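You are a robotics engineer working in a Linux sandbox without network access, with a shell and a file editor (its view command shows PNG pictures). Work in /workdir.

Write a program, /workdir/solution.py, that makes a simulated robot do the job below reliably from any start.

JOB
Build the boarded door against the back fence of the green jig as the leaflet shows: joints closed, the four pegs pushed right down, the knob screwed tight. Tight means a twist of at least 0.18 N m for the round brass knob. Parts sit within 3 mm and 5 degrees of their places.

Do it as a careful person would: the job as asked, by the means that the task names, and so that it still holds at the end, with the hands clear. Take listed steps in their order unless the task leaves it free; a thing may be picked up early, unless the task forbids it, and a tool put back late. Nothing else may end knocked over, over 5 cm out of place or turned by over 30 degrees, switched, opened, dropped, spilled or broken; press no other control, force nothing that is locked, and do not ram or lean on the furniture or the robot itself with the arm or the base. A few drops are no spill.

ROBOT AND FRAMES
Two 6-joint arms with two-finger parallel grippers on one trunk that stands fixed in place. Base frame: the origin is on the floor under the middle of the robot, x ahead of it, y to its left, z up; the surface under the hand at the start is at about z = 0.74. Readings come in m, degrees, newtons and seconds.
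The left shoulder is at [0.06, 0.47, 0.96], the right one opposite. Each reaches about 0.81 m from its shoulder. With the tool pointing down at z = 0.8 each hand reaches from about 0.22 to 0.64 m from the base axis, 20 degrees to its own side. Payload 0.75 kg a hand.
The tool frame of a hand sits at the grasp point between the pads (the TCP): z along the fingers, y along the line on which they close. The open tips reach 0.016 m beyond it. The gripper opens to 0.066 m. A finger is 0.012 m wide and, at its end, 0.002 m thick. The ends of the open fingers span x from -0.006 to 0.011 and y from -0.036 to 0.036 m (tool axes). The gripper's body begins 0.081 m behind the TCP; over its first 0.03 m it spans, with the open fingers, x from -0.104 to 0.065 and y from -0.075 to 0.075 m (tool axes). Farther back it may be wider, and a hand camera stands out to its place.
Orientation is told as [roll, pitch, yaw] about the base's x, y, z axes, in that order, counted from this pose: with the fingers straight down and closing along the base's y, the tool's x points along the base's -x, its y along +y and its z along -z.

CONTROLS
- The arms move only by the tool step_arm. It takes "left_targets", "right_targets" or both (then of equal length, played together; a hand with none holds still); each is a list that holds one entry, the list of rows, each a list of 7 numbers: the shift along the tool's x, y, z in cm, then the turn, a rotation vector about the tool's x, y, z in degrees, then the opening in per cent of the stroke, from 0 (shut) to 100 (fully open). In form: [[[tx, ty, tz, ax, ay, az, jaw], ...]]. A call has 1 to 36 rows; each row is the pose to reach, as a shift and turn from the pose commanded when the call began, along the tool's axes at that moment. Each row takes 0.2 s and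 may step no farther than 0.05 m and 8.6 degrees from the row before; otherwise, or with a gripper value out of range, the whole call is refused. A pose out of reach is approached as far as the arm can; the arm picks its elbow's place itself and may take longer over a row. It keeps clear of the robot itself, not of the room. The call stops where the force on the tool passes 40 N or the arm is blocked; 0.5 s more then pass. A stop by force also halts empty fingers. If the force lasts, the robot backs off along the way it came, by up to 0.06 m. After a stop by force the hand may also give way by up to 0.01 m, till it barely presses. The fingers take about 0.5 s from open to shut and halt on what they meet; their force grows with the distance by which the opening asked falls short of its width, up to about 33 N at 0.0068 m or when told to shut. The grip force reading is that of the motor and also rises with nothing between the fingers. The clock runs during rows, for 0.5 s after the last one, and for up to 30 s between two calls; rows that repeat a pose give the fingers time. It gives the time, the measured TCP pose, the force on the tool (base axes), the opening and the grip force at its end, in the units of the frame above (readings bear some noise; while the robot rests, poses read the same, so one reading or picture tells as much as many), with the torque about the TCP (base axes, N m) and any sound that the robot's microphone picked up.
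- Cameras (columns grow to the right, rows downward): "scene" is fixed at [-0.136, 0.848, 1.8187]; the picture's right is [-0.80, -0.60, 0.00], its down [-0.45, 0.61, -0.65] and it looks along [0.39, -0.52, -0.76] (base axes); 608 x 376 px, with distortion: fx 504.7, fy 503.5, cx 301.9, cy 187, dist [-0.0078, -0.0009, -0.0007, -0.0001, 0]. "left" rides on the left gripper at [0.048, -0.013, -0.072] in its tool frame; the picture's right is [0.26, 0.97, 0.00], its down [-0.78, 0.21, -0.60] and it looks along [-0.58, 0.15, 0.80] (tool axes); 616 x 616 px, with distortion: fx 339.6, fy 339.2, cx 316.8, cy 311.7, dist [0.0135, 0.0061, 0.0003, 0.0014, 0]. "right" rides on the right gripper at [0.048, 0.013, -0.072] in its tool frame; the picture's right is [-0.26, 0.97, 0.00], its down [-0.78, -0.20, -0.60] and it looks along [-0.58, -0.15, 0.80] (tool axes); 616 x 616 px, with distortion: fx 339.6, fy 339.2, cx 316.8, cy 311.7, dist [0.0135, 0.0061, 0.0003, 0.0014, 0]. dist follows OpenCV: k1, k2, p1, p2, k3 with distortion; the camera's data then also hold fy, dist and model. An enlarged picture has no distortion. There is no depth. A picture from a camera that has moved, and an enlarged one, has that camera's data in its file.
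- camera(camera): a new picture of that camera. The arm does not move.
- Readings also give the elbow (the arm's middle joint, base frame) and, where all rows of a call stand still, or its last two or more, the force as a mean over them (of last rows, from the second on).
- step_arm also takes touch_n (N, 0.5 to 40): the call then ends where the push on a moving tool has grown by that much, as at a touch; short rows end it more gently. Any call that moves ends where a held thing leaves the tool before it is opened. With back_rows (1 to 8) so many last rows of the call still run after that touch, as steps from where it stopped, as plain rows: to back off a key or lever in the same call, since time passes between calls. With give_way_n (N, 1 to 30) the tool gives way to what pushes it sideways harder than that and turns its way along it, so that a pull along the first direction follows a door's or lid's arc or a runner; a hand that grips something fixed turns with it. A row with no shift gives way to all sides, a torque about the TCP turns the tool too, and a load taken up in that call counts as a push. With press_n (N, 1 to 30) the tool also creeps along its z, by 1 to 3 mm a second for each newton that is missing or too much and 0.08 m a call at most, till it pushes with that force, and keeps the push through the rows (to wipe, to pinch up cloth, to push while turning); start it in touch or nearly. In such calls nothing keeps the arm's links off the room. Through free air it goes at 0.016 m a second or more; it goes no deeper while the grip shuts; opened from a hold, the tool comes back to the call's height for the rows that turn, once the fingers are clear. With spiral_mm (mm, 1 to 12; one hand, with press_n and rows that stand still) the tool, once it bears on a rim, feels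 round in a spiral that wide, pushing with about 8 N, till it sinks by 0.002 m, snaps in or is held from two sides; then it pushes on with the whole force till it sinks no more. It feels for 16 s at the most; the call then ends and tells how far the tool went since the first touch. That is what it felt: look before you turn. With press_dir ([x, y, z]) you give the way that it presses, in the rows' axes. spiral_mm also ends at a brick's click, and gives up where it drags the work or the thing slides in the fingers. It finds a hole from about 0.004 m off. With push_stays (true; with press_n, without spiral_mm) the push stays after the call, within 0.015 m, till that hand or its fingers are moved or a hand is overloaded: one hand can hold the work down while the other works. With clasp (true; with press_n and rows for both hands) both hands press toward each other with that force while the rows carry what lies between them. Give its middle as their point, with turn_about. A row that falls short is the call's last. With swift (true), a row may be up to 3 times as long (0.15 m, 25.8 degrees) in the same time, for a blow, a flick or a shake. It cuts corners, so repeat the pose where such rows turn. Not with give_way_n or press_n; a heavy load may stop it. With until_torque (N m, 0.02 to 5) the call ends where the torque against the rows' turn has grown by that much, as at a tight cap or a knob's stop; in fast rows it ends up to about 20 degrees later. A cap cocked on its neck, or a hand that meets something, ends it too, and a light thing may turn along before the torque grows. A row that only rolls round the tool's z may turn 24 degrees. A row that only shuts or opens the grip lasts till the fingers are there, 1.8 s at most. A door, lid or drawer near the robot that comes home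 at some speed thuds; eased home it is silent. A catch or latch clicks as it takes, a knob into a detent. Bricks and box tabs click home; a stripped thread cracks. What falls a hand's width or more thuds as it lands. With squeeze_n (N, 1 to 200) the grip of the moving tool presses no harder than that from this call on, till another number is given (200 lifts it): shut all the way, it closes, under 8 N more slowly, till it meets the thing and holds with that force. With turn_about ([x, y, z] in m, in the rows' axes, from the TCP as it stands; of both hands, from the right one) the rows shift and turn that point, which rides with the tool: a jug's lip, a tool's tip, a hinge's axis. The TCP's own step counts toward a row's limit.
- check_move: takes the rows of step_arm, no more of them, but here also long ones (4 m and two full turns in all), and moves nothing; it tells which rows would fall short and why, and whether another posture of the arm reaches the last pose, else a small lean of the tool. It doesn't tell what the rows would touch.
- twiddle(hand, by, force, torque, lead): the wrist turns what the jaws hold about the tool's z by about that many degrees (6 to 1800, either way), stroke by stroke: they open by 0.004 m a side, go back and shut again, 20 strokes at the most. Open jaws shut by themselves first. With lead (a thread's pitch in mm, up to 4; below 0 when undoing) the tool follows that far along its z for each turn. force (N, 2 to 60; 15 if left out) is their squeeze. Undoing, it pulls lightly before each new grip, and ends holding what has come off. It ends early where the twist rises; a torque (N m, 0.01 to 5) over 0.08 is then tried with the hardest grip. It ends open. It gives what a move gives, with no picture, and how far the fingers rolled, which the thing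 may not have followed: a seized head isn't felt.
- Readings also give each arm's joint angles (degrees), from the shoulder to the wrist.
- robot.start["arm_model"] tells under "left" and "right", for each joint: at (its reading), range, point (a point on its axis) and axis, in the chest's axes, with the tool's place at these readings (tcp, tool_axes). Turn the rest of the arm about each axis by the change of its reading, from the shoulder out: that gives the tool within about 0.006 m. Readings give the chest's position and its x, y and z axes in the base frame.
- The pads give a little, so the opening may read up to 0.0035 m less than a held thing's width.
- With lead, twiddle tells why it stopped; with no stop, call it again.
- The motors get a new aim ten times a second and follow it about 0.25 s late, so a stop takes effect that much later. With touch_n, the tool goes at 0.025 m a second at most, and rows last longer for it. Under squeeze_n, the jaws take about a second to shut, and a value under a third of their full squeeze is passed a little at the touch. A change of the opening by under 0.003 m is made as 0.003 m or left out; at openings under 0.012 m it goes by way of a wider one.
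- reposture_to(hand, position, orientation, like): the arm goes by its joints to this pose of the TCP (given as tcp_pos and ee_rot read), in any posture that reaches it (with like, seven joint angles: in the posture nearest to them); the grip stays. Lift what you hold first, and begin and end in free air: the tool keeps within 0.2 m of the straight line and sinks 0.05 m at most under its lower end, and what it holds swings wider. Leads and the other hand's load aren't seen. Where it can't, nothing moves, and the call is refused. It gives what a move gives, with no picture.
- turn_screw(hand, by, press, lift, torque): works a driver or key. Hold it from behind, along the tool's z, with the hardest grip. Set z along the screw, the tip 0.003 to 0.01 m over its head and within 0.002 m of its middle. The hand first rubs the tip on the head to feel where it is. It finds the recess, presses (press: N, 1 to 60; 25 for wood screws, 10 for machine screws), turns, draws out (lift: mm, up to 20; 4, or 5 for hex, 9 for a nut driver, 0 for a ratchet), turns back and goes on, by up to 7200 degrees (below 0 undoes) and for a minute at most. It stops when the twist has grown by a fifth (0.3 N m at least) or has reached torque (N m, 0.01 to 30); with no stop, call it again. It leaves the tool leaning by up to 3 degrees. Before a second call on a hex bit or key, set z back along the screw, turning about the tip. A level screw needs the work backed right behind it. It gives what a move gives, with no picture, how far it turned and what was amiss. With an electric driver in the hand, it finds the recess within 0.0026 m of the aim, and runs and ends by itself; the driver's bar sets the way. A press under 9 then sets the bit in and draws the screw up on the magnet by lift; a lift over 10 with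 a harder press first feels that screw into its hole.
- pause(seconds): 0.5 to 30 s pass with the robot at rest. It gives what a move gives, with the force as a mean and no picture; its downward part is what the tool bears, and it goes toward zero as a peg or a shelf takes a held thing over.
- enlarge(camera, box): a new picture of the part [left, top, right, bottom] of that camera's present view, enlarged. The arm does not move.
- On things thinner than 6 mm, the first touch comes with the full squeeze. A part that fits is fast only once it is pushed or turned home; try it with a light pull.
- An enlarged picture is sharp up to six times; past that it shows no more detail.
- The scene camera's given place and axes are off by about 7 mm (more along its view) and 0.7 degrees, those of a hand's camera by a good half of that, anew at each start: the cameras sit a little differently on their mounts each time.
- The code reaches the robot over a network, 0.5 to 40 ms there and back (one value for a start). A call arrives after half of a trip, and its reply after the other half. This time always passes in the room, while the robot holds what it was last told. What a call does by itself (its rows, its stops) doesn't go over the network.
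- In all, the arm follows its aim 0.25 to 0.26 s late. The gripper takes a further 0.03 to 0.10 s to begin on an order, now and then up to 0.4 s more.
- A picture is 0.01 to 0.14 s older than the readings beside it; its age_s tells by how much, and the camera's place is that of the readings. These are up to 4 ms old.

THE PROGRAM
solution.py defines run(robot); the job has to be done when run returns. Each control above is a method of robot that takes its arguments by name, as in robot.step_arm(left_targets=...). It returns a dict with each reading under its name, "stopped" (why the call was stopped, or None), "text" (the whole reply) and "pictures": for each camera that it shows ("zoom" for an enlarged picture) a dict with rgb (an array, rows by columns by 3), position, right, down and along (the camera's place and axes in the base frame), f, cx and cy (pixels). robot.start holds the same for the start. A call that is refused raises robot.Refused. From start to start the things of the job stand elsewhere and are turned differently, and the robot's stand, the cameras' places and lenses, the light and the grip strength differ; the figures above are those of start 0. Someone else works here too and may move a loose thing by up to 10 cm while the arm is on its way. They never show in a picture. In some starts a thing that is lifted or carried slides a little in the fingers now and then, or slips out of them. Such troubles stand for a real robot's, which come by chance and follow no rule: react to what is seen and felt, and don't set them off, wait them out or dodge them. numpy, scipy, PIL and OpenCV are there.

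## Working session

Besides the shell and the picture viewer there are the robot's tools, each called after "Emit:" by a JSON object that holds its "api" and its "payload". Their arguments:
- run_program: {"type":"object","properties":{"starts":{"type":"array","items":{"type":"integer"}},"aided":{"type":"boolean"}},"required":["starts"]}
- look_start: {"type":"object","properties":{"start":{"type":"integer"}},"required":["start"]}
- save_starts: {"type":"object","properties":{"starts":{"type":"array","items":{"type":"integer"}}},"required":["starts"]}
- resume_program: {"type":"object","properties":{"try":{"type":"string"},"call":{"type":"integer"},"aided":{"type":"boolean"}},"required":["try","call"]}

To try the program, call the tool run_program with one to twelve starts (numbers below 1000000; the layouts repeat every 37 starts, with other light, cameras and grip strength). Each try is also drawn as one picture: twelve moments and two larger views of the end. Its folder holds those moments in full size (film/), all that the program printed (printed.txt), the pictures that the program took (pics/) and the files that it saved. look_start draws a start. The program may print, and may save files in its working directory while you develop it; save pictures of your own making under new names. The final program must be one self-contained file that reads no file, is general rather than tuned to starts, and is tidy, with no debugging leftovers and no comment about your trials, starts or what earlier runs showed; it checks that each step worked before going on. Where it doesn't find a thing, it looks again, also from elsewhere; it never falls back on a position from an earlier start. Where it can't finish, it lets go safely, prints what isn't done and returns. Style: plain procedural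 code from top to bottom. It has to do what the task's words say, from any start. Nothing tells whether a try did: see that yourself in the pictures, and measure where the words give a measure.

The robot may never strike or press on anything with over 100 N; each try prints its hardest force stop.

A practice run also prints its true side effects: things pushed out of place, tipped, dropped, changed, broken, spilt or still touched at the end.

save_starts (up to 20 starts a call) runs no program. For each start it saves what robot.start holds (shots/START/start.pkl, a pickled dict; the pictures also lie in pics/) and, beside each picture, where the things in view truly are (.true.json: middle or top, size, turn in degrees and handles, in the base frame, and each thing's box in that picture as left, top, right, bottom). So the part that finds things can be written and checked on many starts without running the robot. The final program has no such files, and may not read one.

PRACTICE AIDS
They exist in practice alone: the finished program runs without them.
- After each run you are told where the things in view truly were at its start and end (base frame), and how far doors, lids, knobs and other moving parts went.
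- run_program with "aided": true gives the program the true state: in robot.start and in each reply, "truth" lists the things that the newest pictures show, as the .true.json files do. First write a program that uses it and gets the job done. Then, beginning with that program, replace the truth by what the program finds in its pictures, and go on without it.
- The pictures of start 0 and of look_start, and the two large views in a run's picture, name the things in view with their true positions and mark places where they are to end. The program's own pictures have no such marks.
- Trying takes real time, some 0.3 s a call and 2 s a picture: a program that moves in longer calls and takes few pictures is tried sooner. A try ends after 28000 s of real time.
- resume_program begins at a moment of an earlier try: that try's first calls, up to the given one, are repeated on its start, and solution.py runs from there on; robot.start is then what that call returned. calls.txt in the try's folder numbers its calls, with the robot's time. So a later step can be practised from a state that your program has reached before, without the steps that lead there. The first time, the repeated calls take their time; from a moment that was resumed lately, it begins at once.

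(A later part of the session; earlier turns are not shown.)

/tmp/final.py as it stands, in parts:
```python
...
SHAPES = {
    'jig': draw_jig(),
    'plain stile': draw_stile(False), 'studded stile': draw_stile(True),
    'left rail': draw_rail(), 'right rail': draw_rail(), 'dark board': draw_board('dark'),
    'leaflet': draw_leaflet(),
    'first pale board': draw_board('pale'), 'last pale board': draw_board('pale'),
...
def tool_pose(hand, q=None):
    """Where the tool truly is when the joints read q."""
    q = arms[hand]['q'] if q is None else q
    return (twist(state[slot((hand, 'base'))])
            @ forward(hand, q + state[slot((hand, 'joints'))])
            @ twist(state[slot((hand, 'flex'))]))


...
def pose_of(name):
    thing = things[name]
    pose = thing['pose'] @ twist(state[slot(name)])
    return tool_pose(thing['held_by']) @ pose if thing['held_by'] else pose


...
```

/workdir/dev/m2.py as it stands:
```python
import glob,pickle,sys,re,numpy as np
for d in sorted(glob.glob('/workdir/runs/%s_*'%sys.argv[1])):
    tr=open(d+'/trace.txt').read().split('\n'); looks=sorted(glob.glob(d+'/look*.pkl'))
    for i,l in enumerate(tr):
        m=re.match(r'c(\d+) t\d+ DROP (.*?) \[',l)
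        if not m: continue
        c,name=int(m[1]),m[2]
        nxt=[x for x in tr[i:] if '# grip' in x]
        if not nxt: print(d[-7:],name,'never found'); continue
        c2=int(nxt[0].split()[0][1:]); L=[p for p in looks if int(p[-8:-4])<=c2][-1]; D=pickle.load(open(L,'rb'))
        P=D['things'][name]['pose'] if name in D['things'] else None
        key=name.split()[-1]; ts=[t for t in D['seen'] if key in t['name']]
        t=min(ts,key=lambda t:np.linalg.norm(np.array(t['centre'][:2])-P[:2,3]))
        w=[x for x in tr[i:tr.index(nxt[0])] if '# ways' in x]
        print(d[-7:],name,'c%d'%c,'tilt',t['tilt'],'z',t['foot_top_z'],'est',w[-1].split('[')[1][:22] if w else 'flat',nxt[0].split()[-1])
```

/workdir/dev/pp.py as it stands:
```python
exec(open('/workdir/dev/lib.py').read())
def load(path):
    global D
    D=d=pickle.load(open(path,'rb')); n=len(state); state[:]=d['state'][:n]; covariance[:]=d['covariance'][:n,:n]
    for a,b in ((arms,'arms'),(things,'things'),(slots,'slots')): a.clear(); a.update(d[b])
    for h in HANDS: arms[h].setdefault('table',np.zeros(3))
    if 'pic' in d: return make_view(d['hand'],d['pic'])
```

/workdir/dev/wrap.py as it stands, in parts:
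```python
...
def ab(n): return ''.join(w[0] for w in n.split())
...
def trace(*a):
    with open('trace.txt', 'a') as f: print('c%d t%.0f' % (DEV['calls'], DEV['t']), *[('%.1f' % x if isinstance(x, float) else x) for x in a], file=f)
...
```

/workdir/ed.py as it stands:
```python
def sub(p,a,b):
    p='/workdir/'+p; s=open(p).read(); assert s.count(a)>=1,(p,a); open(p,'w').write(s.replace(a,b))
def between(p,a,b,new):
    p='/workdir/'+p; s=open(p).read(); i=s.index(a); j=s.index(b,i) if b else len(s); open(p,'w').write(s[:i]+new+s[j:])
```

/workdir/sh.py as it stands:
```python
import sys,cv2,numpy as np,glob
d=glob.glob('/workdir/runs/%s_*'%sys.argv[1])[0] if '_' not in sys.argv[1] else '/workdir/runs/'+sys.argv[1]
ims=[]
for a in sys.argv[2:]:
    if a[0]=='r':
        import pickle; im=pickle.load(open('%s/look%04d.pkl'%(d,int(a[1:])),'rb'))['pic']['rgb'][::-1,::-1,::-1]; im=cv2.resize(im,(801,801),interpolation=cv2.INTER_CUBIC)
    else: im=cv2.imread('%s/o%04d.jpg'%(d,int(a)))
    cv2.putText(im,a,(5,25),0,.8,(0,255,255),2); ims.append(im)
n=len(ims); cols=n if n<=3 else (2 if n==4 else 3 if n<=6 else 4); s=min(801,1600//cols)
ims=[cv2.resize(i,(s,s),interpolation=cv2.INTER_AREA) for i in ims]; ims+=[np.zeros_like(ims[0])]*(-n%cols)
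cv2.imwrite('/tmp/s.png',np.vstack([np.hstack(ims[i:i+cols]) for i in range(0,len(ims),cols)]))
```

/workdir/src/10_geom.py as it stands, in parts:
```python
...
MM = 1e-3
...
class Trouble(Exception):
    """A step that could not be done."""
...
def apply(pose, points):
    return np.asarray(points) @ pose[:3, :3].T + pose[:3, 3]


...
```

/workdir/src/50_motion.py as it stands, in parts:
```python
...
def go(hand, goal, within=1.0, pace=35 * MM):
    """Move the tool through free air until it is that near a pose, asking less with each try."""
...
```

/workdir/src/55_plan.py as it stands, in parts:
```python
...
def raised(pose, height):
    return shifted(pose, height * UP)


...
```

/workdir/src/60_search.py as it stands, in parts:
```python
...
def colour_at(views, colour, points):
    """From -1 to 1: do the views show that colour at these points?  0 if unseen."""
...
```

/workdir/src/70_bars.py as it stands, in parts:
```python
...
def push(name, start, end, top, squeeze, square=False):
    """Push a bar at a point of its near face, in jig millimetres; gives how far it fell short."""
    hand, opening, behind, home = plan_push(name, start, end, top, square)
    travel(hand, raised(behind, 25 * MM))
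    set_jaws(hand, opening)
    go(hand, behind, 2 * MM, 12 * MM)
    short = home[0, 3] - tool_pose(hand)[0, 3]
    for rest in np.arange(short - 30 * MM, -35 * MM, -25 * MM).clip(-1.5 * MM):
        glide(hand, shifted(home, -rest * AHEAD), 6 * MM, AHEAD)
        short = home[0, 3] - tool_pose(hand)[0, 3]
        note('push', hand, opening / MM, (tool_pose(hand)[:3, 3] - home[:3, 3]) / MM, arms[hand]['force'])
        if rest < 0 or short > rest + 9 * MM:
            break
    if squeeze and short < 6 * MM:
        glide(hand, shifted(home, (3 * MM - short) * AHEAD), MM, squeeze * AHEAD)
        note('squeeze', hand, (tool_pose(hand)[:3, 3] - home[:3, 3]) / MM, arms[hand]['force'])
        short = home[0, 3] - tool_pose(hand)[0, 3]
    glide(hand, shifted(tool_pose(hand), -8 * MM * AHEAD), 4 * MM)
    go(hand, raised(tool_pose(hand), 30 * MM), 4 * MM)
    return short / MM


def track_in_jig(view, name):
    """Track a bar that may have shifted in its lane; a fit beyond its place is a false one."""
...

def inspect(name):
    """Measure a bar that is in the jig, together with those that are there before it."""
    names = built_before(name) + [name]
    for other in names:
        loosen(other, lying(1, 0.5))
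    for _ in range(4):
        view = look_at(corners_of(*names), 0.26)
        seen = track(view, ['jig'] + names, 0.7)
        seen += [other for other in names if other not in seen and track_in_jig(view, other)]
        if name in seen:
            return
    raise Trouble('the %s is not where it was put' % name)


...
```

```bash
cd /workdir; python3 dev/m2.py 039 | grep -v "tilt 0 " | cut -c1-120; awk '/DROP left rail/{f=1} f' runs/039_start38/trace.txt | grep -v "  err" | cut -c1-150 | head -120
```

```text
start38 plain stile c147 tilt 2 z [0.752, 0.783] est '2.42/3', '2.41/3', '2 2.2
start40 right rail c283 tilt 40 z [0.738, 0.79] est '2.27/39', '2.19/145', 8.6
start40 last pale board c658 tilt 33 z [0.74, 0.775] est '2.65/34', '2.64/34',  3.3
start40 studded stile c750 tilt 6 z [0.74, 0.791] est '2.65/6', '2.64/6', '2 1.7
start43 dark board c489 tilt 8 z [0.739, 0.775] est '2.42/8', '2.39/8', '2 1.2
start43 last pale board c583 tilt 22 z [0.739, 0.786] est '2.73/23', '2.70/23',  1.3
start43 studded stile c671 tilt 23 z [0.752, 0.8] est '2.10/25', '1.88/25',  0.8
start44 left rail c221 tilt 90 z [0.74, 0.78] est '1.97/90', '1.65/0', ' 99.0
start44 right rail c319 tilt 14 z [0.734, 0.793] est '2.37/13', '2.37/13',  0.6
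start44 first pale board c400 tilt 8 z [0.739, 0.78] est '2.42/9', '2.40/9', '2 0.3
start44 studded stile c656 tilt 4 z [0.74, 0.791] est '2.66/4', '2.65/4', '2 1.5
start45 plain stile c128 tilt 9 z [0.74, 0.773] est '2.47/9', '2.46/9', '2 0.8
start45 right rail c289 tilt 35 z [0.736, 0.795] est '2.40/32', '1.75/54',  10.0
start45 first pale board c456 tilt 21 z [0.752, 0.781] est '2.32/22', '1.93/22',  0.8
start45 dark board c572 tilt 7 z [0.739, 0.78] est '2.58/8', '2.58/8', '2 0.4
start45 last pale board c664 tilt 8 z [0.751, 0.793] est '2.56/7', '2.48/7', '2 0.6
start49 plain stile c141 tilt 5 z [0.74, 0.777] est '2.52/5', '2.49/5', '2 3.1
start49 right rail c302 tilt 44 z [0.74, 0.782] est '2.40/44', '2.39/44',  7.1
start49 first pale board c419 tilt 24 z [0.752, 0.783] est '2.64/23', '2.61/23',  1.2
start49 last pale board c597 tilt 4 z [0.752, 0.778] est '2.53/4', '2.52/4', '2 1.2
start49 studded stile c683 tilt 18 z [0.752, 0.798] est '2.42/20', '1.67/0', ' 0.9
start52 plain stile c126 tilt 6 z [0.74, 0.774] est '2.10/5', '2.10/5', '2 1.4
start52 right rail c311 tilt 4 z [0.75, 0.782] est '2.51/5', '2.50/5', '2 0.4
start52 first pale board c384 tilt 7 z [0.739, 0.778] est '2.13/13', '2.10/7', ' 0.7
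start52 dark board c545 tilt 5 z [0.74, 0.769] est '2.12/5', '2.12/6', '2 0.5
start52 studded stile c711 tilt 15 z [0.74, 0.83] est '2.11/16', '1.91/15',  1.0
start56 plain stile c131 tilt 20 z [0.74, 0.789] est '2.18/19', '2.14/19',  1.2
start56 right rail c293 tilt 90 z [0.74, 0.78] est '2.16/90', '2.02/90',  99.0
start56 first pale board c392 tilt 8 z [0.739, 0.774] est '2.63/8', '2.58/8', '2 0.6
start56 last pale board c571 tilt 3 z [0.752, 0.777] est '2.38/3', '2.21/3', '2 1.0
c249 t646 DROP left rail [-125.2  221.3   20.3]
c252 t650 glide left [424.6 198.2 833.2] miss [ 0.7 -0.5 -0.3] 0.3 F [ 0.3 -0.7 -4.3] o 48.2
c256 t658 glide right [ 298.8 -461.  1039.6] miss [-1.1  0.   1.1] 0.2 F [-0.3 -0.8 -1.7] o 66.0
c262 t669   v262 j:0.85 ss:0.87 rr:0.81 db:0.95 l:0.80 fpb:0.98 lpb:0.53 pb:0.88 p1:0.98 p3:0.97 ps:0.39 /6
c262 t669   v262 j:0.85 ss:0.87 rr:0.81 db:0.95 l:0.80 fpb:0.98 lpb:0.53 pb:0.88 p1:0.98 p3:0.97 /5
c262 t669   v262 j:0.85 ss:0.86 rr:0.81 db:0.95 l:0.82 fpb:0.98 pb:0.88 p1:0.98 p3:0.97 /5
c262 t669   v262 lpb:0.49 /0
c262 t669   v262 lpb:0.68 /3
c264 t675   v264 j:0.94 l:0.67 fpb:0.97 pb:0.85 p2:0.99 p3:0.99 p4:0.99 ps:0.14 /6
c264 t675   v264 j:0.94 l:0.67 fpb:0.97 pb:0.85 p2:0.99 p3:0.99 p4:0.99 /6
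c266 t681   v266 j:0.63 fpb:0.82 pb:0.69 p1:0.97 p4:0.98 /4
c266 t681   v266 lr:0.89 /0
c270 t695   v270 lr:0.90 /2
c270 t695 # side left rail 65.2 1
c270 t695 # grip left rail 0.3
c272 t700 glide left [450.4 253.4 807.5] miss [-0.1  0.  -0.4] 0.1 F [-1.1  0.4  1.4] o 66.0
c274 t701   v274 l:0.86 fpb:0.95 pb:0.79 p1:0.98 p2:0.94 p3:0.94 p4:0.96 /5
c274 t701   v274 lr:0.86 /2
c275 t704 glide left [449.5 253.5 782.6] miss [ 0.6 -0.2  0.8] 0.2 F [ 0.1 -0.8  1.8] o 58.1
c276 t705 glide left [449.5 253.5 762.6] miss [-0.4 -0.3  0. ] 0.3 F [-0.2 -0.4  1.7] o 58.1
c279 t710 glide left [447.8 254.1 791. ] miss [-0.3  0.2 -2.1] 0.4 F [-0.1 -0.5 -4.3] o 38.9
c281 t713   v281 j:0.94 ps:0.42 /18
c281 t713   v281 j:0.94 /3
c281 t713   v281 lr:0.84 /1
c281 t713   v281 lr:0.86 /0
c281 t713   v281 lr:0.87 /0
c282 t715 glide left [383.1  96.3 783.9] miss [ 2.  -1.4  6.2] 1.0 F [0.7 0.8 8.4] o 38.9
c283 t717 glide left [383.1  96.3 783.9] miss [ 2.1 -1.7  5.7] 0.4 F [-3.6  4.7  8.8] o 38.9
c284 t718 glide left [383.1  96.3 783.9] miss [ 2.2 -2.1  3.4] 0.5 F [-0.9  0.5  8.8] o 38.9
c285 t719 glide left [383.1  96.3 783.9] miss [ 1.9 -1.9  2. ] 0.6 F [ 2.  -2.1  7.9] o 38.9
c286 t719   v286 j:0.21 ps:0.37 /2
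c286 t719   v286 ps:0.32 /2
c286 t719   v286 lr:0.36 /9
c286 t719   v286 lr:0.86 /49
c286 t719   v286 lr:0.85 /11
c287 t723 glide left [386.3  96.4 774.1] miss [ 1.7 -2.   5. ] 0.6 F [-4.4  4.4  9.5] o 38.9
c288 t724 glide left [386.3  96.4 774.1] miss [-0.3 -2.1  3.3] 0.4 F [ 0.6  1.  11. ] o 38.9
c289 t725 glide left [386.3  96.4 774.1] miss [-0.3 -2.   3.2] 0.4 F [-4.2  1.2 13.9] o 38.9
c290 t726 glide left [386.3  96.4 774.1] miss [-0.4 -2.   3.1] 0.5 F [ 1.7 -4.  14.4] o 38.9
c291 t728 glide left [386.3  96.4 774.1] miss [-0.5 -2.   3.1] 0.5 F [-4.1  2.5 14.6] o 38.9
c292 t729 glide left [386.3  96.4 774.1] miss [-0.6 -1.9  3.1] 0.5 F [-4.9  4.  14.8] o 38.9
c293 t730 glide left [401.3  96.5 773.1] miss [-8.1 -5.   3.6] 1.3 F [-10.5   6.9  16.6] o 38.9
c293 t730 # feed -150 [-8.4 -5.7  6.2] -1.1 [-10.5   6.9  16.6]
c294 t732 glide left [386.2  98.4 774.1] miss [ 2.3 -1.4  2.2] 0.6 F [ 7.5 -6.9  1.7] o 38.9
c295 t733 glide left [386.2  98.4 774.1] miss [ 1.9 -1.   1.8] 0.5 F [ 1.5 -2.3 11.1] o 38.9
c296 t734 glide left [386.2  98.4 774.1] miss [ 0.4 -0.2  1.5] 0.1 F [ 3.8 -1.9 13.8] o 38.9
c297 t736 glide left [401.2  98.5 773.1] miss [-7.6 -4.2  2.2] 1.0 F [-6.3  3.7 11.4] o 38.9
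c297 t736 # feed -150 [-7.7 -2.8  4.9] -0.9 [-6.3  3.7 11.4]
c298 t738 glide left [386.3  94.4 774.1] miss [3.2 2.2 0.8] 0.4 F [ 7.3 -5.5  1.1] o 38.9
c299 t739 glide left [386.3  94.4 774.1] miss [2.  2.  0.4] 0.5 F [ 5.8 -3.3  0.9] o 38.9
c300 t740 glide left [386.3  94.4 774.1] miss [ 0.9  1.3 -0. ] 0.5 F [-5.4  6.8  8.7] o 38.9
c301 t742 glide left [401.3  94.5 773.1] miss [-6.4 -3.1  0.7] 0.9 F [-9.8  5.6 11.1] o 38.9
c301 t742 # feed -150 [-6.5 -5.6  3.5] -0.9 [-9.8  5.6 11.1]
c302 t743 glide left [386.3  96.4 774.1] miss [ 0.3 -0.5 -0.7] 0.1 F [ 8.  -5.   0.5] o 38.9
c303 t745 glide left [401.3  96.5 773.1] miss [-6.3 -2.4 -0.5] 1.1 F [-9.2  5.9  7.2] o 38.9
c303 t745 # feed -150 [-6.4 -3.1  2.3] -1.0 [-9.2  5.9  7.2]
c306 t750 glide left [396.3  95.6 809.7] miss [-0.2  2.  -3.4] 0.5 F [ 0.5 -0.4 -3.5] o 48.2
c307 t751 glide left [396.1  97.5 820.3] miss [-1.4  1.1 -4.2] 0.6 F [ 0.4 -0.2 -3.1] o 48.2
c311 t759 glide right [ 299.5 -453.8 1040.7] miss [-0.7  0.1 -0.5] 0.1 F [-1.3  0.  -4.7] o 66.0
c316 t768   v316 j:0.82 /2
c316 t768   v316 lr:0.62 /9
c316 t768   v316 lr:0.62 /5
c318 t771   v318 j:0.42 ss:0.96 rr:0.91 l:0.90 lpb:0.92 ps:0.14 /15
c318 t771   v318 j:0.42 ss:0.96 rr:0.91 l:0.90 lpb:0.92 /14
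c318 t771   v318 ss:0.96 rr:0.91 l:0.90 lpb:0.91 /13
c320 t776   v320 j:0.83 ss:0.90 db:0.91 l:0.34 fpb:0.96 pb:0.87 p1:0.99 p2:0.97 p3:0.97 p4:0.97 ps:0.19 /12
c320 t776   v320 j:0.83 ss:0.90 db:0.91 l:0.33 fpb:0.96 pb:0.87 p1:0.99 p2:0.97 p3:0.97 p4:0.97 /12
c320 t776   v320 j:0.83 ss:0.89 db:0.91 fpb:0.96 pb:0.87 p1:0.99 p2:0.97 p3:0.97 p4:0.97 /13
c322 t782   v322 j:0.91 fpb:0.98 ps:0.14 /1
c322 t782   v322 j:0.91 fpb:0.98 /1
c324 t787   v324 j:0.65 ss:0.89 rr:0.90 l:0.90 lpb:0.92 kb:0.88 ps:0.32 /25
c324 t787   v324 j:0.66 ss:0.90 rr:0.90 l:0.90 lpb:0.92 kb:0.88 /24
c324 t787   v324 lr:0.34 /9
c324 t787   v324 lr:0.33 /2
c324 t787   v324 lr:0.40 /3
c324 t787   v324 lr:0.34 /17
c324 t787   v324 lr:0.39 /10
c324 t787   v324 lr:0.47 /3
c324 t787   v324 lr:0.18 /10
c324 t787   v324 lr:0.41 /6
c324 t787   v324 lr:0.26 /36
c324 t787   v324 lr:0.28 /8
c324 t787 # ways left rail ['0.55/0', '0.37/0', '0.37/0', '0.37/25', '0.37/25', '0.37/50']
c326 t794   v326 j:0.56 ss:0.94 rr:0.81 l:0.90 kb:0.86 k:0.84 r:0.95 ps:0.09 /6
c326 t794   v326 j:0.56 ss:0.94 rr:0.81 l:0.90 kb:0.86 k:0.84 r:0.95 /6
c326 t794   v326 ss:0.95 rr:0.81 l:0.90 kb:0.87 k:0.84 r:0.95 /6
c326 t794   v326 lr:0.38 /5
c326 t794   v326 lr:0.36 /2
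c326 t794   v326 lr:0.32 /4
c326 t794   v326 lr:0.31 /7
c326 t794   v326 lr:0.20 /3
c326 t794   v326 lr:0.44 /3
c326 t794   v326 lr:0.22 /17
c326 t794 # ways left rail ['1.10/0', '0.92/0', '0.92/0', '0.92/25', '0.92/25', '0.92/50']
c328 t803   v328 j:0.56 ss:0.93 l:0.68 kb:0.82 ps:0.23 /22
c328 t803   v328 j:0.57 ss:0.93 l:0.68 kb:0.82 /23
c328 t803   v328 ss:0.93 l:0.68 kb:0.82 /19
c328 t803   v328 lr:0.50 /2
c328 t803   v328 lr:0.52 /2
c328 t803   v328 lr:0.57 /4
c328 t803   v328 lr:0.71 /4
c328 t803   v328 lr:0.23 /22
c328 t803   v328 lr:0.88 /2
c328 t803   v328 lr:0.52 /4
c328 t803   v328 lr:0.88 /4
c328 t803   v328 lr:0.62 /13
c328 t803   v328 lr:0.58 /13
c328 t803 # ways left rail ['0.70/35', '0.69/35', '0.55/0', '0.52/16', '0.40/121', '0.37/16']
c330 t812   v330 j:0.64 ss:0.66 l:0.90 ps:0.19 /7
c330 t812   v330 j:0.64 ss:0.67 l:0.90 /7
c330 t812   v330 lr:0.53 /3
c330 t812   v330 lr:0.93 /0
c330 t812   v330 lr:0.93 /0
c330 t812   v330 lr:0.50 /3
c330 t812   v330 lr:0.69 /1
c330 t812   v330 lr:0.82 /26
c330 t812   v330 lr:0.64 /4
c330 t812 # ways left rail ['1.62/35', '1.62/35', '1.21/18', '1.14/137', '1.10/0', '1.01/18']
c332 t819   v332 j:0.89 pb:0.95 p1:0.92 p2:0.98 p3:0.98 p4:0.98 ps:0.12 /4
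c332 t819   v332 j:0.89 pb:0.95 p1:0.92 p2:0.98 p3:0.98 p4:0.98 /4
```

```bash
cd /workdir; awk '{split($1,a,"c"); if (a[2]>=205 && a[2]<=252) print}' runs/039_start38/trace.txt | cut -c1-150; ls runs/039_start38/look02[2-7]*; python3 sh.py 039_start38 262 281
```

```text
c205 t545 glide left [508.5   2.9 771. ] miss [0.7 0.4 1.6] 0.3 F [-11.9   8.2   2.9] o 39.3
c205 t545 # enter 1 0 [-85.1   1.1   0.6] 0.3 [-11.9   8.2   2.9]
c206 t546 glide left [512.5   2.3 771. ] miss [1.7 1.3 1.7] 0.3 F [-10.2   7.4   3.2] o 39.3
c206 t546 # stroke [-80.2   1.3   0.7] [-10.2   7.4   3.2]
c207 t548 glide left [514.3   2.3 771. ] miss [1.1 0.8 1.3] 0.2 F [-2.8  4.8  4. ] o 39.3
c209 t551 glide left [515.2   2.5 805.5] miss [ 1.  -0.1  2.8] 0.3 F [ 0.1  1.1 -3.5] o 47.5
c210 t553 glide left [516.2   2.4 818.8] miss [ 2.7 -1.8  6.2] 0.8 F [10.8 -8.4 -3.2] o 47.5
c213 t561   v213 j:0.96 ps:0.93 /8
c213 t561     err ps(-0.5,4.2)
c215 t568 glide right [477.3 -21.2 801. ] miss [ 0.1 -0.8  0.2] 0.4 F [0.4 2.1 2. ] o 66.0
c217 t571 glide right [477.3 -21.2 776. ] miss [ 0.   1.5 -0.5] 0.5 F [-5.5 -8.7  2.7] o 62.0
c218 t573 glide right [507.3 -20.7 776. ] miss [ 2.4 -2.3  0.5] 0.1 F [-6.7 -8.8  2.7] o 62.0
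c218 t573 # push right 62.0 [-34.8  -2.3   0.5] [-6.7 -8.8  2.7]
c219 t575 glide right [532.3 -20.7 776. ] miss [ 2.4 -3.8  0.2] 0.2 F [-6.3 -7.9  3. ] o 62.0
c219 t575 # push right 62.0 [-9.9 -3.8  0.2] [-6.3 -7.9  3. ]
c220 t577 glide right [546.1 -20.7 776. ] miss [ 2.1 -3.5 -0.5] 0.2 F [ -7.5 -10.7   2.2] o 62.0
c220 t577 # push right 62.0 [ 3.6 -3.5 -0.5] [ -7.5 -10.7   2.2]
c221 t580 glide right [551.2 -20.7 776. ] miss [ 35.5 -34.2   8.3] 3.8 F [-9.7 -9.8  1.3] o 62.0
c221 t580 # squeeze right [ 42.2 -34.2   8.3] [-9.7 -9.8  1.3]
c222 t582 glide right [578.7 -54.9 784.3] miss [0.4 0.2 1.6] 0.4 F [ 9.6 11.1 -3.3] o 62.0
c223 t583 glide right [579.2 -54.7 816. ] miss [-0.4  1.3  2.2] 0.4 F [ 0.2  0.5 -3.1] o 62.0
c227 t590   v227 j:0.88 ps:0.42 /5
c227 t590   v227 j:0.88 /2
c227 t590   v227 ps:0.42 /7
c227 t590   v227 ps:0.35 /27
c227 t590   v227 ps:0.46 /9
c231 t605   v231 j:0.68 ps:0.46 /3
c231 t605   v231 j:0.69 /1
c231 t605   v231 ps:0.46 /1
c231 t605   v231 ps:0.46 /49
c231 t605   v231 ps:0.46 /8
c235 t620   v235 j:0.89 ps:0.62 /2
c235 t620   v235 j:0.89 /2
c235 t620   v235 ps:0.61 /12
c235 t620   v235 ps:0.57 /15
c235 t620   v235 ps:0.56 /8
c235 t620 # seat -0.0 59.3 0 0 -> [-0.5 -0.5]
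c235 t620 # done plain stile ps+-170
c235 t620 ===== left rail
c235 t620 # grip left rail 0.3
c239 t632 glide left [449.8 262.1 807.4] miss [-0.9 -0.5 -1.9] 0.4 F [-0.4 -0.8  1.3] o 47.5
c241 t633   v241 l:0.87 fpb:0.97 pb:0.68 p1:0.98 p2:0.94 p3:0.93 p4:0.95 /8
c241 t633     err fpb(-3.7,4.1) pb(-3.0,5.9) p1(-2.7,5.2) p2(-2.9,5.3) p3(-1.9,5.7) p4(-2.7,6.0)
c241 t633   v241 lr:0.77 /2
c241 t633   v241 lr:0.80 /2
c241 t633   v241 lr:0.80 /2
c242 t636 glide left [449.  261.6 782.4] miss [ 0.3 -0.  -0.5] 0.1 F [0.4 0.3 2.2] o 58.4
c243 t638 glide left [449.  261.6 762.4] miss [-0.2  0.2 -0.2] 0.2 F [ 0.  -0.6  2. ] o 58.4
c246 t642 glide left [448.8 262.2 796. ] miss [-0.1 -0.2 -0.6] 0.5 F [-0.7 -1.  -4.1] o 38.9
c249 t646 DROP left rail [-125.2  221.3   20.3]
c252 t650 glide left [424.6 198.2 833.2] miss [ 0.7 -0.5 -0.3] 0.3 F [ 0.3 -0.7 -4.3] o 48.2
runs/039_start38/look0227.pkl
runs/039_start38/look0231.pkl
runs/039_start38/look0235.pkl
runs/039_start38/look0241.pkl
runs/039_start38/look0262.pkl
runs/039_start38/look0264.pkl
runs/039_start38/look0266.pkl
runs/039_start38/look0270.pkl
runs/039_start38/look0274.pkl
```

View /tmp/s.png

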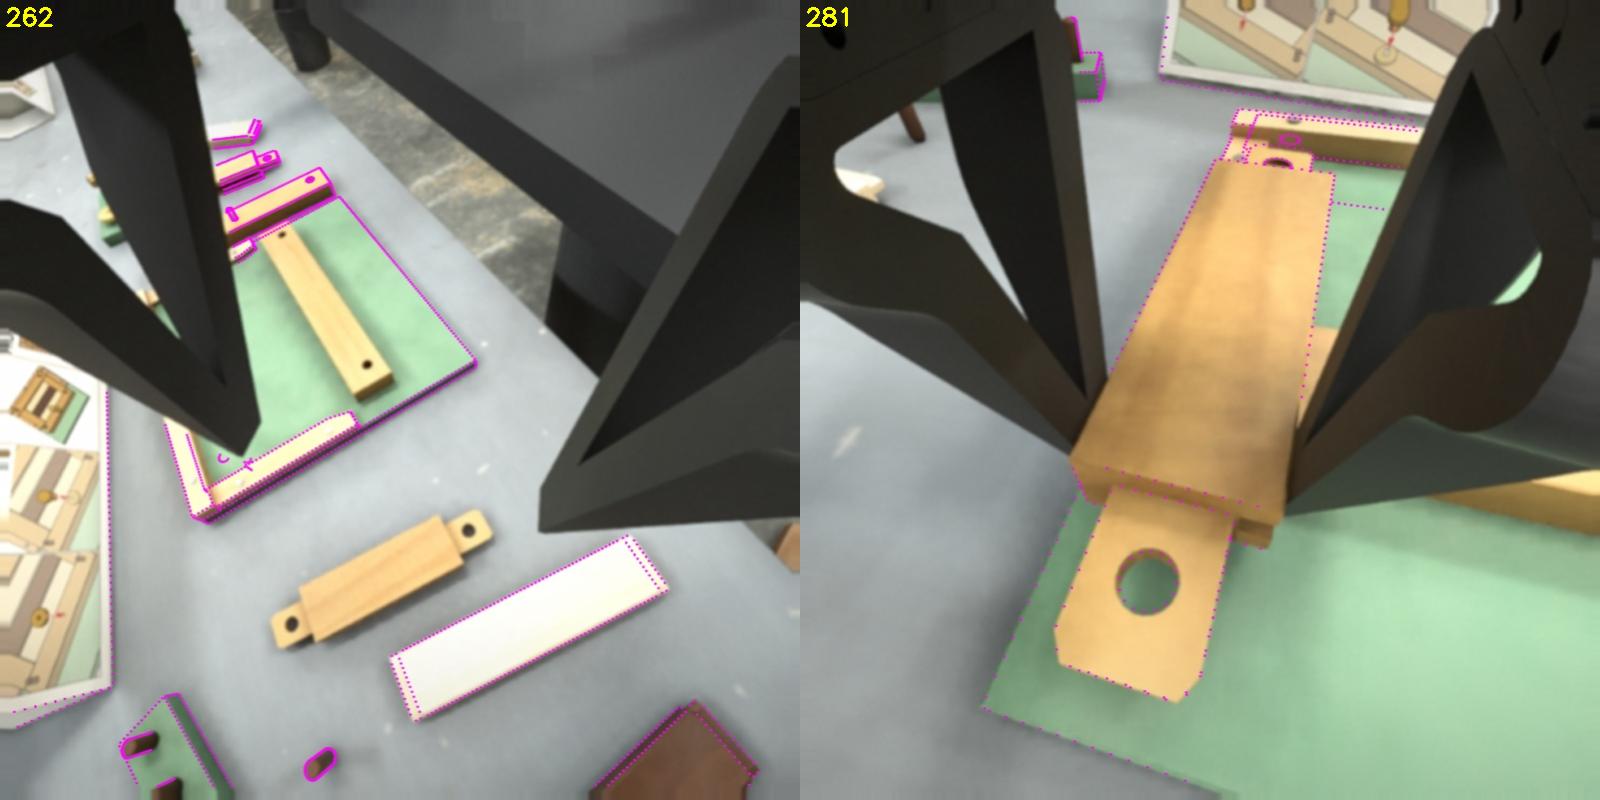

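```bash
cd /workdir; echo 52; awk '/DROP first pale/{f=1} /done first pale/{f=0} f' runs/039_start52/trace.txt | grep "#" | cut -c1-130 | head -60; echo 40;  awk '/DROP right rail/{f=1} /done right rail/{f=0} f' runs/039_start40/trace.txt | grep "#" | cut -c1-130 | head -70
```

```text
52
c400 t842 # ways first pale board ['0.71/8', '0.63/0', '0.61/7', '0.60/90', '0.58/87', '0.57/6']
c402 t849 # ways first pale board ['1.47/8', '1.27/8', '1.18/0', '1.16/7', '1.15/90', '1.13/87']
c405 t860 # ways first pale board ['2.13/13', '2.10/7', '2.03/7', '1.80/0', '1.70/90', '1.68/87']
c405 t860 # grip first pale board 0.7
c424 t894 # feed -201 [-0.3 -0.7  3.3] -0.1 [-5.2  6.8  1.6]
c425 t896 # feed -186 [-1.4 -1.   3.5] -0.1 [-4.8  6.3  1.5]
c430 t900 # down [-184.2    2.2    0.2]
c431 t903 # enter 1 0 [-186.5    1.9    0.3] 4.6 [ 3.3 -3.1  5.2]
c432 t905 # enter 1 0 [-183.5   -1.    -1.5] 4.2 [-7.   8.7  3. ]
c433 t906 # enter 1 0 [-183.5   -2.8   -1.8] 4.4 [-8.8  9.1  2.4]
c434 t909 # enter 1 0 [-178.5   -3.    -2.3] 0.1 [-16.6  15.9   9.1]
c436 t914 # enter -1 0 [-188.8   -1.2   -1.2] -5.0 [ 4.5 -6.7 -2.3]
c437 t916 # enter -1 0 [-186.2   -3.    -1.5] -4.7 [-10.6   9.5   4.7]
c438 t917 # enter -1 0 [-187.1   -1.3   -1.3] -5.3 [ 3.2 -8.9 -3.5]
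c439 t920 # enter -1 0 [-178.7   -3.4   -1.4] -0.4 [-11.1   7.4   3.9]
c441 t924 # enter 1 1.3 [-191.6    2.     0.2] 4.5 [ 6.4 -8.6 -2. ]
c442 t926 # enter 1 1.3 [-185.5    1.8   -1. ] 4.2 [-8.1  7.9  2.5]
c443 t928 # enter 1 1.3 [-183.6   -3.7   -1. ] 4.3 [-8.9 10.7  5.1]
c444 t931 # enter 1 1.3 [-178.5   -3.9   -1.4] 0.0 [-15.8  13.9   9. ]
c446 t936 # enter -1 1.3 [-190.    -1.3   -0.3] -4.7 [ 1.1 -2.3 -1.5]
c447 t938 # enter -1 1.3 [-186.2   -3.5   -0.8] -4.6 [-10.4  10.6   5.4]
c448 t939 # enter -1 1.3 [-187.    -2.5   -0.5] -5.4 [ 1.8 -8.5 -2.5]
c449 t942 # enter -1 1.3 [-178.4   -3.9   -0.9] -0.4 [-12.    7.1   4.6]
c451 t946 # enter 1 2.6 [-191.     1.9    0.7] 4.3 [ 5.3 -8.4 -3.7]
c452 t948 # enter 1 2.6 [-185.     1.1   -0.1] 4.1 [-7.   7.9  3.7]
c453 t950 # enter 1 2.6 [-183.2   -4.3   -0.6] 4.3 [-6.6  7.3  6.5]
c454 t953 # enter 1 2.6 [-178.4   -4.7   -0.6] -0.2 [-14.   10.2   8.9]
c475 t994 # grip first pale board 0.7
c495 t1023 # feed -201 [-1.3  0.9  2.6] -0.2 [-6.6  6.   0.3]
c496 t1024 # feed -186 [-1.8  1.9  2.4] 0.2 [-6.   6.4  0.5]
c501 t1029 # down [-185.     0.9    0.5]
c502 t1032 # enter 1 0 [-188.4    0.6    0.5] 5.0 [ 5.  -5.6 -4.1]
c503 t1033 # enter 1 0 [-182.6   -1.3    0.5] 4.6 [-7.8  5.7  4.2]
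c504 t1034 # enter 1 0 [-179.6   -2.1    0.4] 4.8 [-7.5  8.6  3.7]
c505 t1037 # enter 1 0 [-166.1   -1.1    0.5] 0.3 [-8.1  9.1  3.6]
c506 t1040 # stroke [-133.7   -0.3    0.4] [-8.5  8.2  2.4]
c507 t1043 # stroke [-100.7    0.5    0.4] [-6.   5.   1.3]
c521 t1068 # push left 62.0 [-15.3   1.5   1.3] [-5.1  6.   1.5]
c522 t1070 # push left 62.0 [-1.1 -0.2 -2.1] [-11.2  10.    2.1]
c523 t1071 # squeeze left [-0.9 -3.5  3. ] [-16.6   1.2  -1.9]
c532 t1093 # seat -0.0 39.7 0 0.9 -> [-0.9 -0.8]
40
c305 t696 # ways right rail ['0.57/19', '0.56/27', '0.55/0', '0.55/144', '0.50/11', '0.48/33']
c309 t712 # ways right rail ['1.37/141', '1.35/38', '1.26/38', '1.25/37', '1.10/0', '1.05/11']
c314 t729 # ways right rail ['2.27/39', '2.19/145', '2.17/39', '2.06/35', '1.68/12', '1.65/0']
c318 t744 # side right rail 166.3 1
c318 t744 # grip right rail 8.6
c351 t821 # side right rail 27.6 1
c351 t821 # grip right rail 0.5
c371 t849 # feed -150 [-1.4 -2.7  4.5] -0.2 [-5.7  8.5  2.1]
c372 t851 # feed -135 [-2.8 -4.6  4.9] -0.3 [-5.9  7.5  3.6]
c377 t857 # down [-137.3   -3.7    0.3]
c378 t858 # enter 1 0 [-135.9   -1.9   -0.4] -0.2 [ 3.9 -8.6 -2.5]
c379 t860 # enter 1 0 [-130.5   -3.8   -2.8] 0.1 [-13.   12.6   5.4]
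c381 t863 # enter -1 0 [-134.2   -0.3   -2.6] 0.1 [ 3.1 -5.  -2.8]
c382 t865 # enter -1 0 [-130.4   -0.6   -7. ] 0.0 [-15.4  15.5   5.3]
c384 t869 # enter 1 1.3 [-135.1    2.2   -2.8] 0.2 [ 4.5 -8.8 -4.1]
c385 t871 # enter 1 1.3 [-114.5    3.7   -2.5] 0.2 [-5.5  8.3  0.8]
c386 t872 # stroke [-100.7    3.    -1.9] [-8.8 10.5  2.2]
c394 t886 # rail -81.9 -9.5
c414 t938 # rail -82.0 -8.6
c434 t990 # ways right rail ['0.80/0', '0.72/6', '0.71/6', '0.68/9', '0.63/6', '0.45/44']
c438 t1005 # ways right rail ['1.59/8', '1.57/8', '1.54/8', '1.46/7', '1.41/0', '1.00/44']
c443 t1024 # ways right rail ['2.50/8', '2.48/8', '2.46/8', '2.37/8', '1.96/0', '1.68/34']
c448 t1041 # side right rail 133.4 1
c448 t1041 # grip right rail 0.5
c464 t1064 # feed -150 [0.2 0.6 2. ] 0.2 [-5.5  9.   1.5]
c465 t1065 # feed -135 [0.  0.8 2. ] -0.0 [-5.7  8.8  1.6]
c470 t1071 # down [-133.5    0.5    0.4]
c471 t1072 # enter 1 0 [-133.7    0.7    0.3] -0.1 [-5.1  8.7  2.8]
c472 t1074 # enter 1 0 [-114.8    0.8    0. ] -0.1 [-6.2  9.3  3. ]
c473 t1076 # stroke [-100.9    1.2   -0.1] [-8.8 10.5  2.9]
c481 t1089 # rail -80.6 -1.1
```

```bash
cd /workdir; awk '/DROP first pale/{f=1} /done first pale/{f=0} f' runs/039_start45/trace.txt | grep "#\|fpb" | cut -c1-130 | tail -52; sed -n '/^def track(/,/^def fit_fingers/p' src/40_vision.py
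```

```text
c478 t1090 # ways first pale board ['2.32/22', '1.93/22', '1.67/7', '1.65/0', '1.63/2', '1.59/84']
c478 t1090   v478 fpb:0.95 /0
c478 t1090     err fpb(-0.7,-0.1)
c478 t1090 # grip first pale board 0.8
c483 t1103   v483 fpb:0.91 /4
c493 t1122   v493 fpb:0.74 /4
c493 t1122   v493 fpb:0.78 /2
c493 t1122   v493 fpb:0.78 /0
c495 t1124   v495 fpb:0.76 /0
c495 t1124   v495 fpb:0.76 /0
c495 t1124   v495 fpb:0.76 /0
c498 t1129 # feed -201 [-1.3  0.9  1.1] -0.2 [-4.3  6.5  2. ]
c499 t1130 # feed -186 [-1.1  1.1  1.8] -0.1 [-4.7  6.6  0.6]
c502 t1132   v502 j:0.83 lr:0.79 fpb:0.74 /2
c502 t1132     err lr(0.1,-1.2) fpb(-0.5,1.4)
c504 t1135 # down [-184.8    0.1    0.4]
c505 t1138 # enter 1 0 [-187.9    2.3    0.4] 4.9 [ 3.7 -5.8 -3.3]
c506 t1139 # enter 1 0 [-184.2    0.1    0.4] 4.1 [-8.5 10.2  5.7]
c507 t1140 # enter 1 0 [-183.1    0.2    0. ] 4.1 [-10.2  14.4   7.6]
c508 t1143 # enter 1 0 [-174.7    1.5    0.2] -1.0 [-14.4  17.7  10.7]
c510 t1148 # enter -1 0 [-187.9    0.7    0.4] -4.3 [-3.7  7.7  3.9]
c511 t1149 # enter -1 0 [-184.5    0.8    0.1] -5.8 [-10.7  15.3   8. ]
c512 t1151 # enter -1 0 [-178.9    2.     0.2] -5.3 [ 4.  -7.7 -0.7]
c513 t1153 # enter -1 0 [-166.5    3.3    0.4] -0.2 [-5.   6.1  3.5]
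c514 t1156 # stroke [-133.9    2.4    0. ] [-9.2  9.9  4.9]
c515 t1159 # stroke [-100.1    2.5   -0.1] [-7.6  9.8  2.9]
c516 t1161 # stroke [-75.    2.4   0. ] [-9.5 10.5  2.3]
c523 t1170   v523 j:0.99 ps:0.95 lr:0.90 rr:0.73 fpb:0.68 /2
c523 t1170   v523 fpb:0.68 /0
c523 t1170   v523 fpb:0.68 /0
c523 t1170   v523 fpb:0.68 /0
c529 t1184 # push left 62.0 [-1.6 -1.6 -1.7] [-8.4  7.9  1.8]
c530 t1185 # squeeze left [-1.3 -2.1 -0.3] [ -6.4 -10.7  -2.6]
c536 t1196   v536 j:0.89 ps:0.90 lr:0.96 rr:0.92 fpb:0.47 /4
c536 t1196   v536 fpb:0.35 /0
c536 t1196   v536 fpb:0.35 /0
c536 t1196   v536 fpb:0.50 /0
c538 t1200   v538 j:0.94 ps:0.92 lr:0.86 rr:0.90 fpb:0.68 /4
c538 t1200   v538 fpb:0.77 /10
c538 t1200   v538 fpb:0.77 /2
c538 t1200   v538 fpb:0.77 /0
c541 t1212   v541 j:0.94 ps:0.87 lr:0.75 rr:0.98 fpb:0.56 /3
c541 t1212   v541 fpb:0.58 /1
c541 t1212   v541 fpb:0.58 /1
c541 t1212   v541 fpb:0.58 /0
c543 t1217   v543 j:0.97 ps:0.87 lr:0.79 rr:0.75 fpb:0.57 /4
c543 t1217   v543 fpb:0.78 /4
c543 t1217   v543 fpb:0.78 /1
c543 t1217   v543 fpb:0.78 /0
c554 t1241   v554 fpb:0.95 /1
c556 t1246   v556 j:0.96 ps:0.97 lr:0.87 rr:0.94 fpb:0.97 /3
c556 t1246     err ps(0.3,-0.5) lr(0.1,-0.9) rr(-0.1,-0.7) fpb(1.0,-0.3)
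def track(view, names, enough=0.6):
    """Correct the filter by a view; gives those of the things that were seen."""
    names = [name for name in names if name in things and in_sight(view, name) >= 20]
    while names:
        fit = measure(view, names)
        if fit['found'].min() >= enough and fit['surprise'] < 30 + 10 * len(names):
            absorb(fit['jacobian'], fit['information'], fit['pull'])
            break
        del names[fit['found'].argmin()]
    return names


def track_best(view, name, options, enough=0.6):
    """Track a thing from the best of several poses with their doubts; None is its present pose."""
    before, results = (state.copy(), covariance.copy(), things[name]), []
    for rank, (pose, doubt) in enumerate(options):
        loosen(name, doubt) if pose is None else anchor(name, pose, doubt)
        if in_sight(view, name) >= 20:
            fit = measure(view, [name])
            if fit['found'][0] >= enough and fit['surprise'] < 40:
                absorb(fit['jacobian'], fit['information'], fit['pull'])
                results.append((fit['found'][0] - 0.04 * min(rank, 2) - 0.003 * fit['surprise'],
                                state.copy(), covariance.copy(), things[name]))
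        state[:], covariance[:], things[name] = before
        if results and results[-1][0] > 0.85:
            break
    if results:
        _, state[:], covariance[:], things[name] = max(results, key=lambda result: result[0])
    return bool(results)


def track_loose(view, name):
    """Track a thing that may have shifted or turned; one that lies flat stays so."""
    doubt = lying if pose_of(name)[2, 2] > 0.999 else spread
    return track_best(view, name, [(None, doubt(*sizes)) for sizes in ((1.5, 1), (5, 4), (14, 9))])


def fit_fingers(view):
```

```bash
cd /workdir; export OMP_NUM_THREADS=1; python3 - <<'E'
from ed import *
sub('src/70_bars.py','''    go(hand, raised(tool_pose(hand), 30 * MM), 4 * MM)
    return short / MM
''','''    go(hand, raised(tool_pose(hand), 30 * MM), 4 * MM)
    if squeeze and short < -10 * MM:
        raise Trouble('the fingers did not meet the ' + name)
    return short / MM
''')
sub('src/70_bars.py','''def inspect(name):''','''def covers_plate(view, name):
    """Whether a view shows something else than the green plate where a bar should be."""
    top = SHAPES[name]['size'] * [(x, y, 1) for x in np.linspace(-0.3, 0.3, 9) for y in (-0.2, 0.2)]
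    return colour_at([view], 'green', apply(pose_of(name), top)).mean() < -0.1


def inspect(name):''')
sub('src/70_bars.py',"        if name in seen:\n            return\n","        if name in seen and covers_plate(view, name):\n            return\n")
E
cat > dev/m4.py <<'E'
exec(open('/workdir/dev/pp.py').read())
import re
for run in sys.argv[1:]:
    tr=open('runs/%s/trace.txt'%run).read().split('\n'); out=[]
    for i,l in enumerate(tr):
        m=re.match(r'c(\d+) t\d+ # done (.*(stile|rail|board))',l)
        if m:
            v=load('runs/%s/look%04d.pkl'%(run,int(m[1]))); name=m[2]
            top = SHAPES[name]['size'] * [(x, y, 1) for x in np.linspace(-0.3, 0.3, 9) for y in (-0.2, 0.2)]
            out.append('%s %.2f'%(ab(name),colour_at([v], 'green', apply(pose_of(name), top)).mean()))
    print(run,*out)
E
python3 dev/m4.py $(cd runs; ls -d 039_*)
```

```text
039_start38 ps 1.00
039_start40 ps -1.00 lr -1.00 rr -1.00 fpb -1.00 db -1.00 lpb -1.00 ss -0.83
039_start43 ps -1.00 lr -1.00 rr -1.00 fpb -1.00 db -1.00 lpb -1.00 ss -0.39
039_start44 ps -1.00 lr -1.00 rr -1.00 fpb -0.94 db -1.00 lpb -1.00 ss -1.00
039_start45 ps -1.00 lr -1.00 rr -1.00 fpb -1.00 db -1.00 lpb -1.00 ss -0.61
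039_start49 ps -1.00 lr -1.00 rr -1.00 fpb -1.00 db -1.00 lpb -1.00 ss -0.50
039_start52 ps -1.00 lr -1.00 rr -1.00 fpb -1.00 db -1.00 lpb -1.00 ss -1.00
039_start56 ps -0.83 lr -1.00 rr -1.00 fpb -1.00 db -1.00 lpb -0.94 ss -0.06
```

```bash
cd /workdir; python3 - <<'E'
from ed import *
sub('src/70_bars.py',"apply(pose_of(name), top)).mean() < -0.1","apply(pose_of(name), top)).mean() < 0")
E
./mk x5
```

```text
(no output)
```

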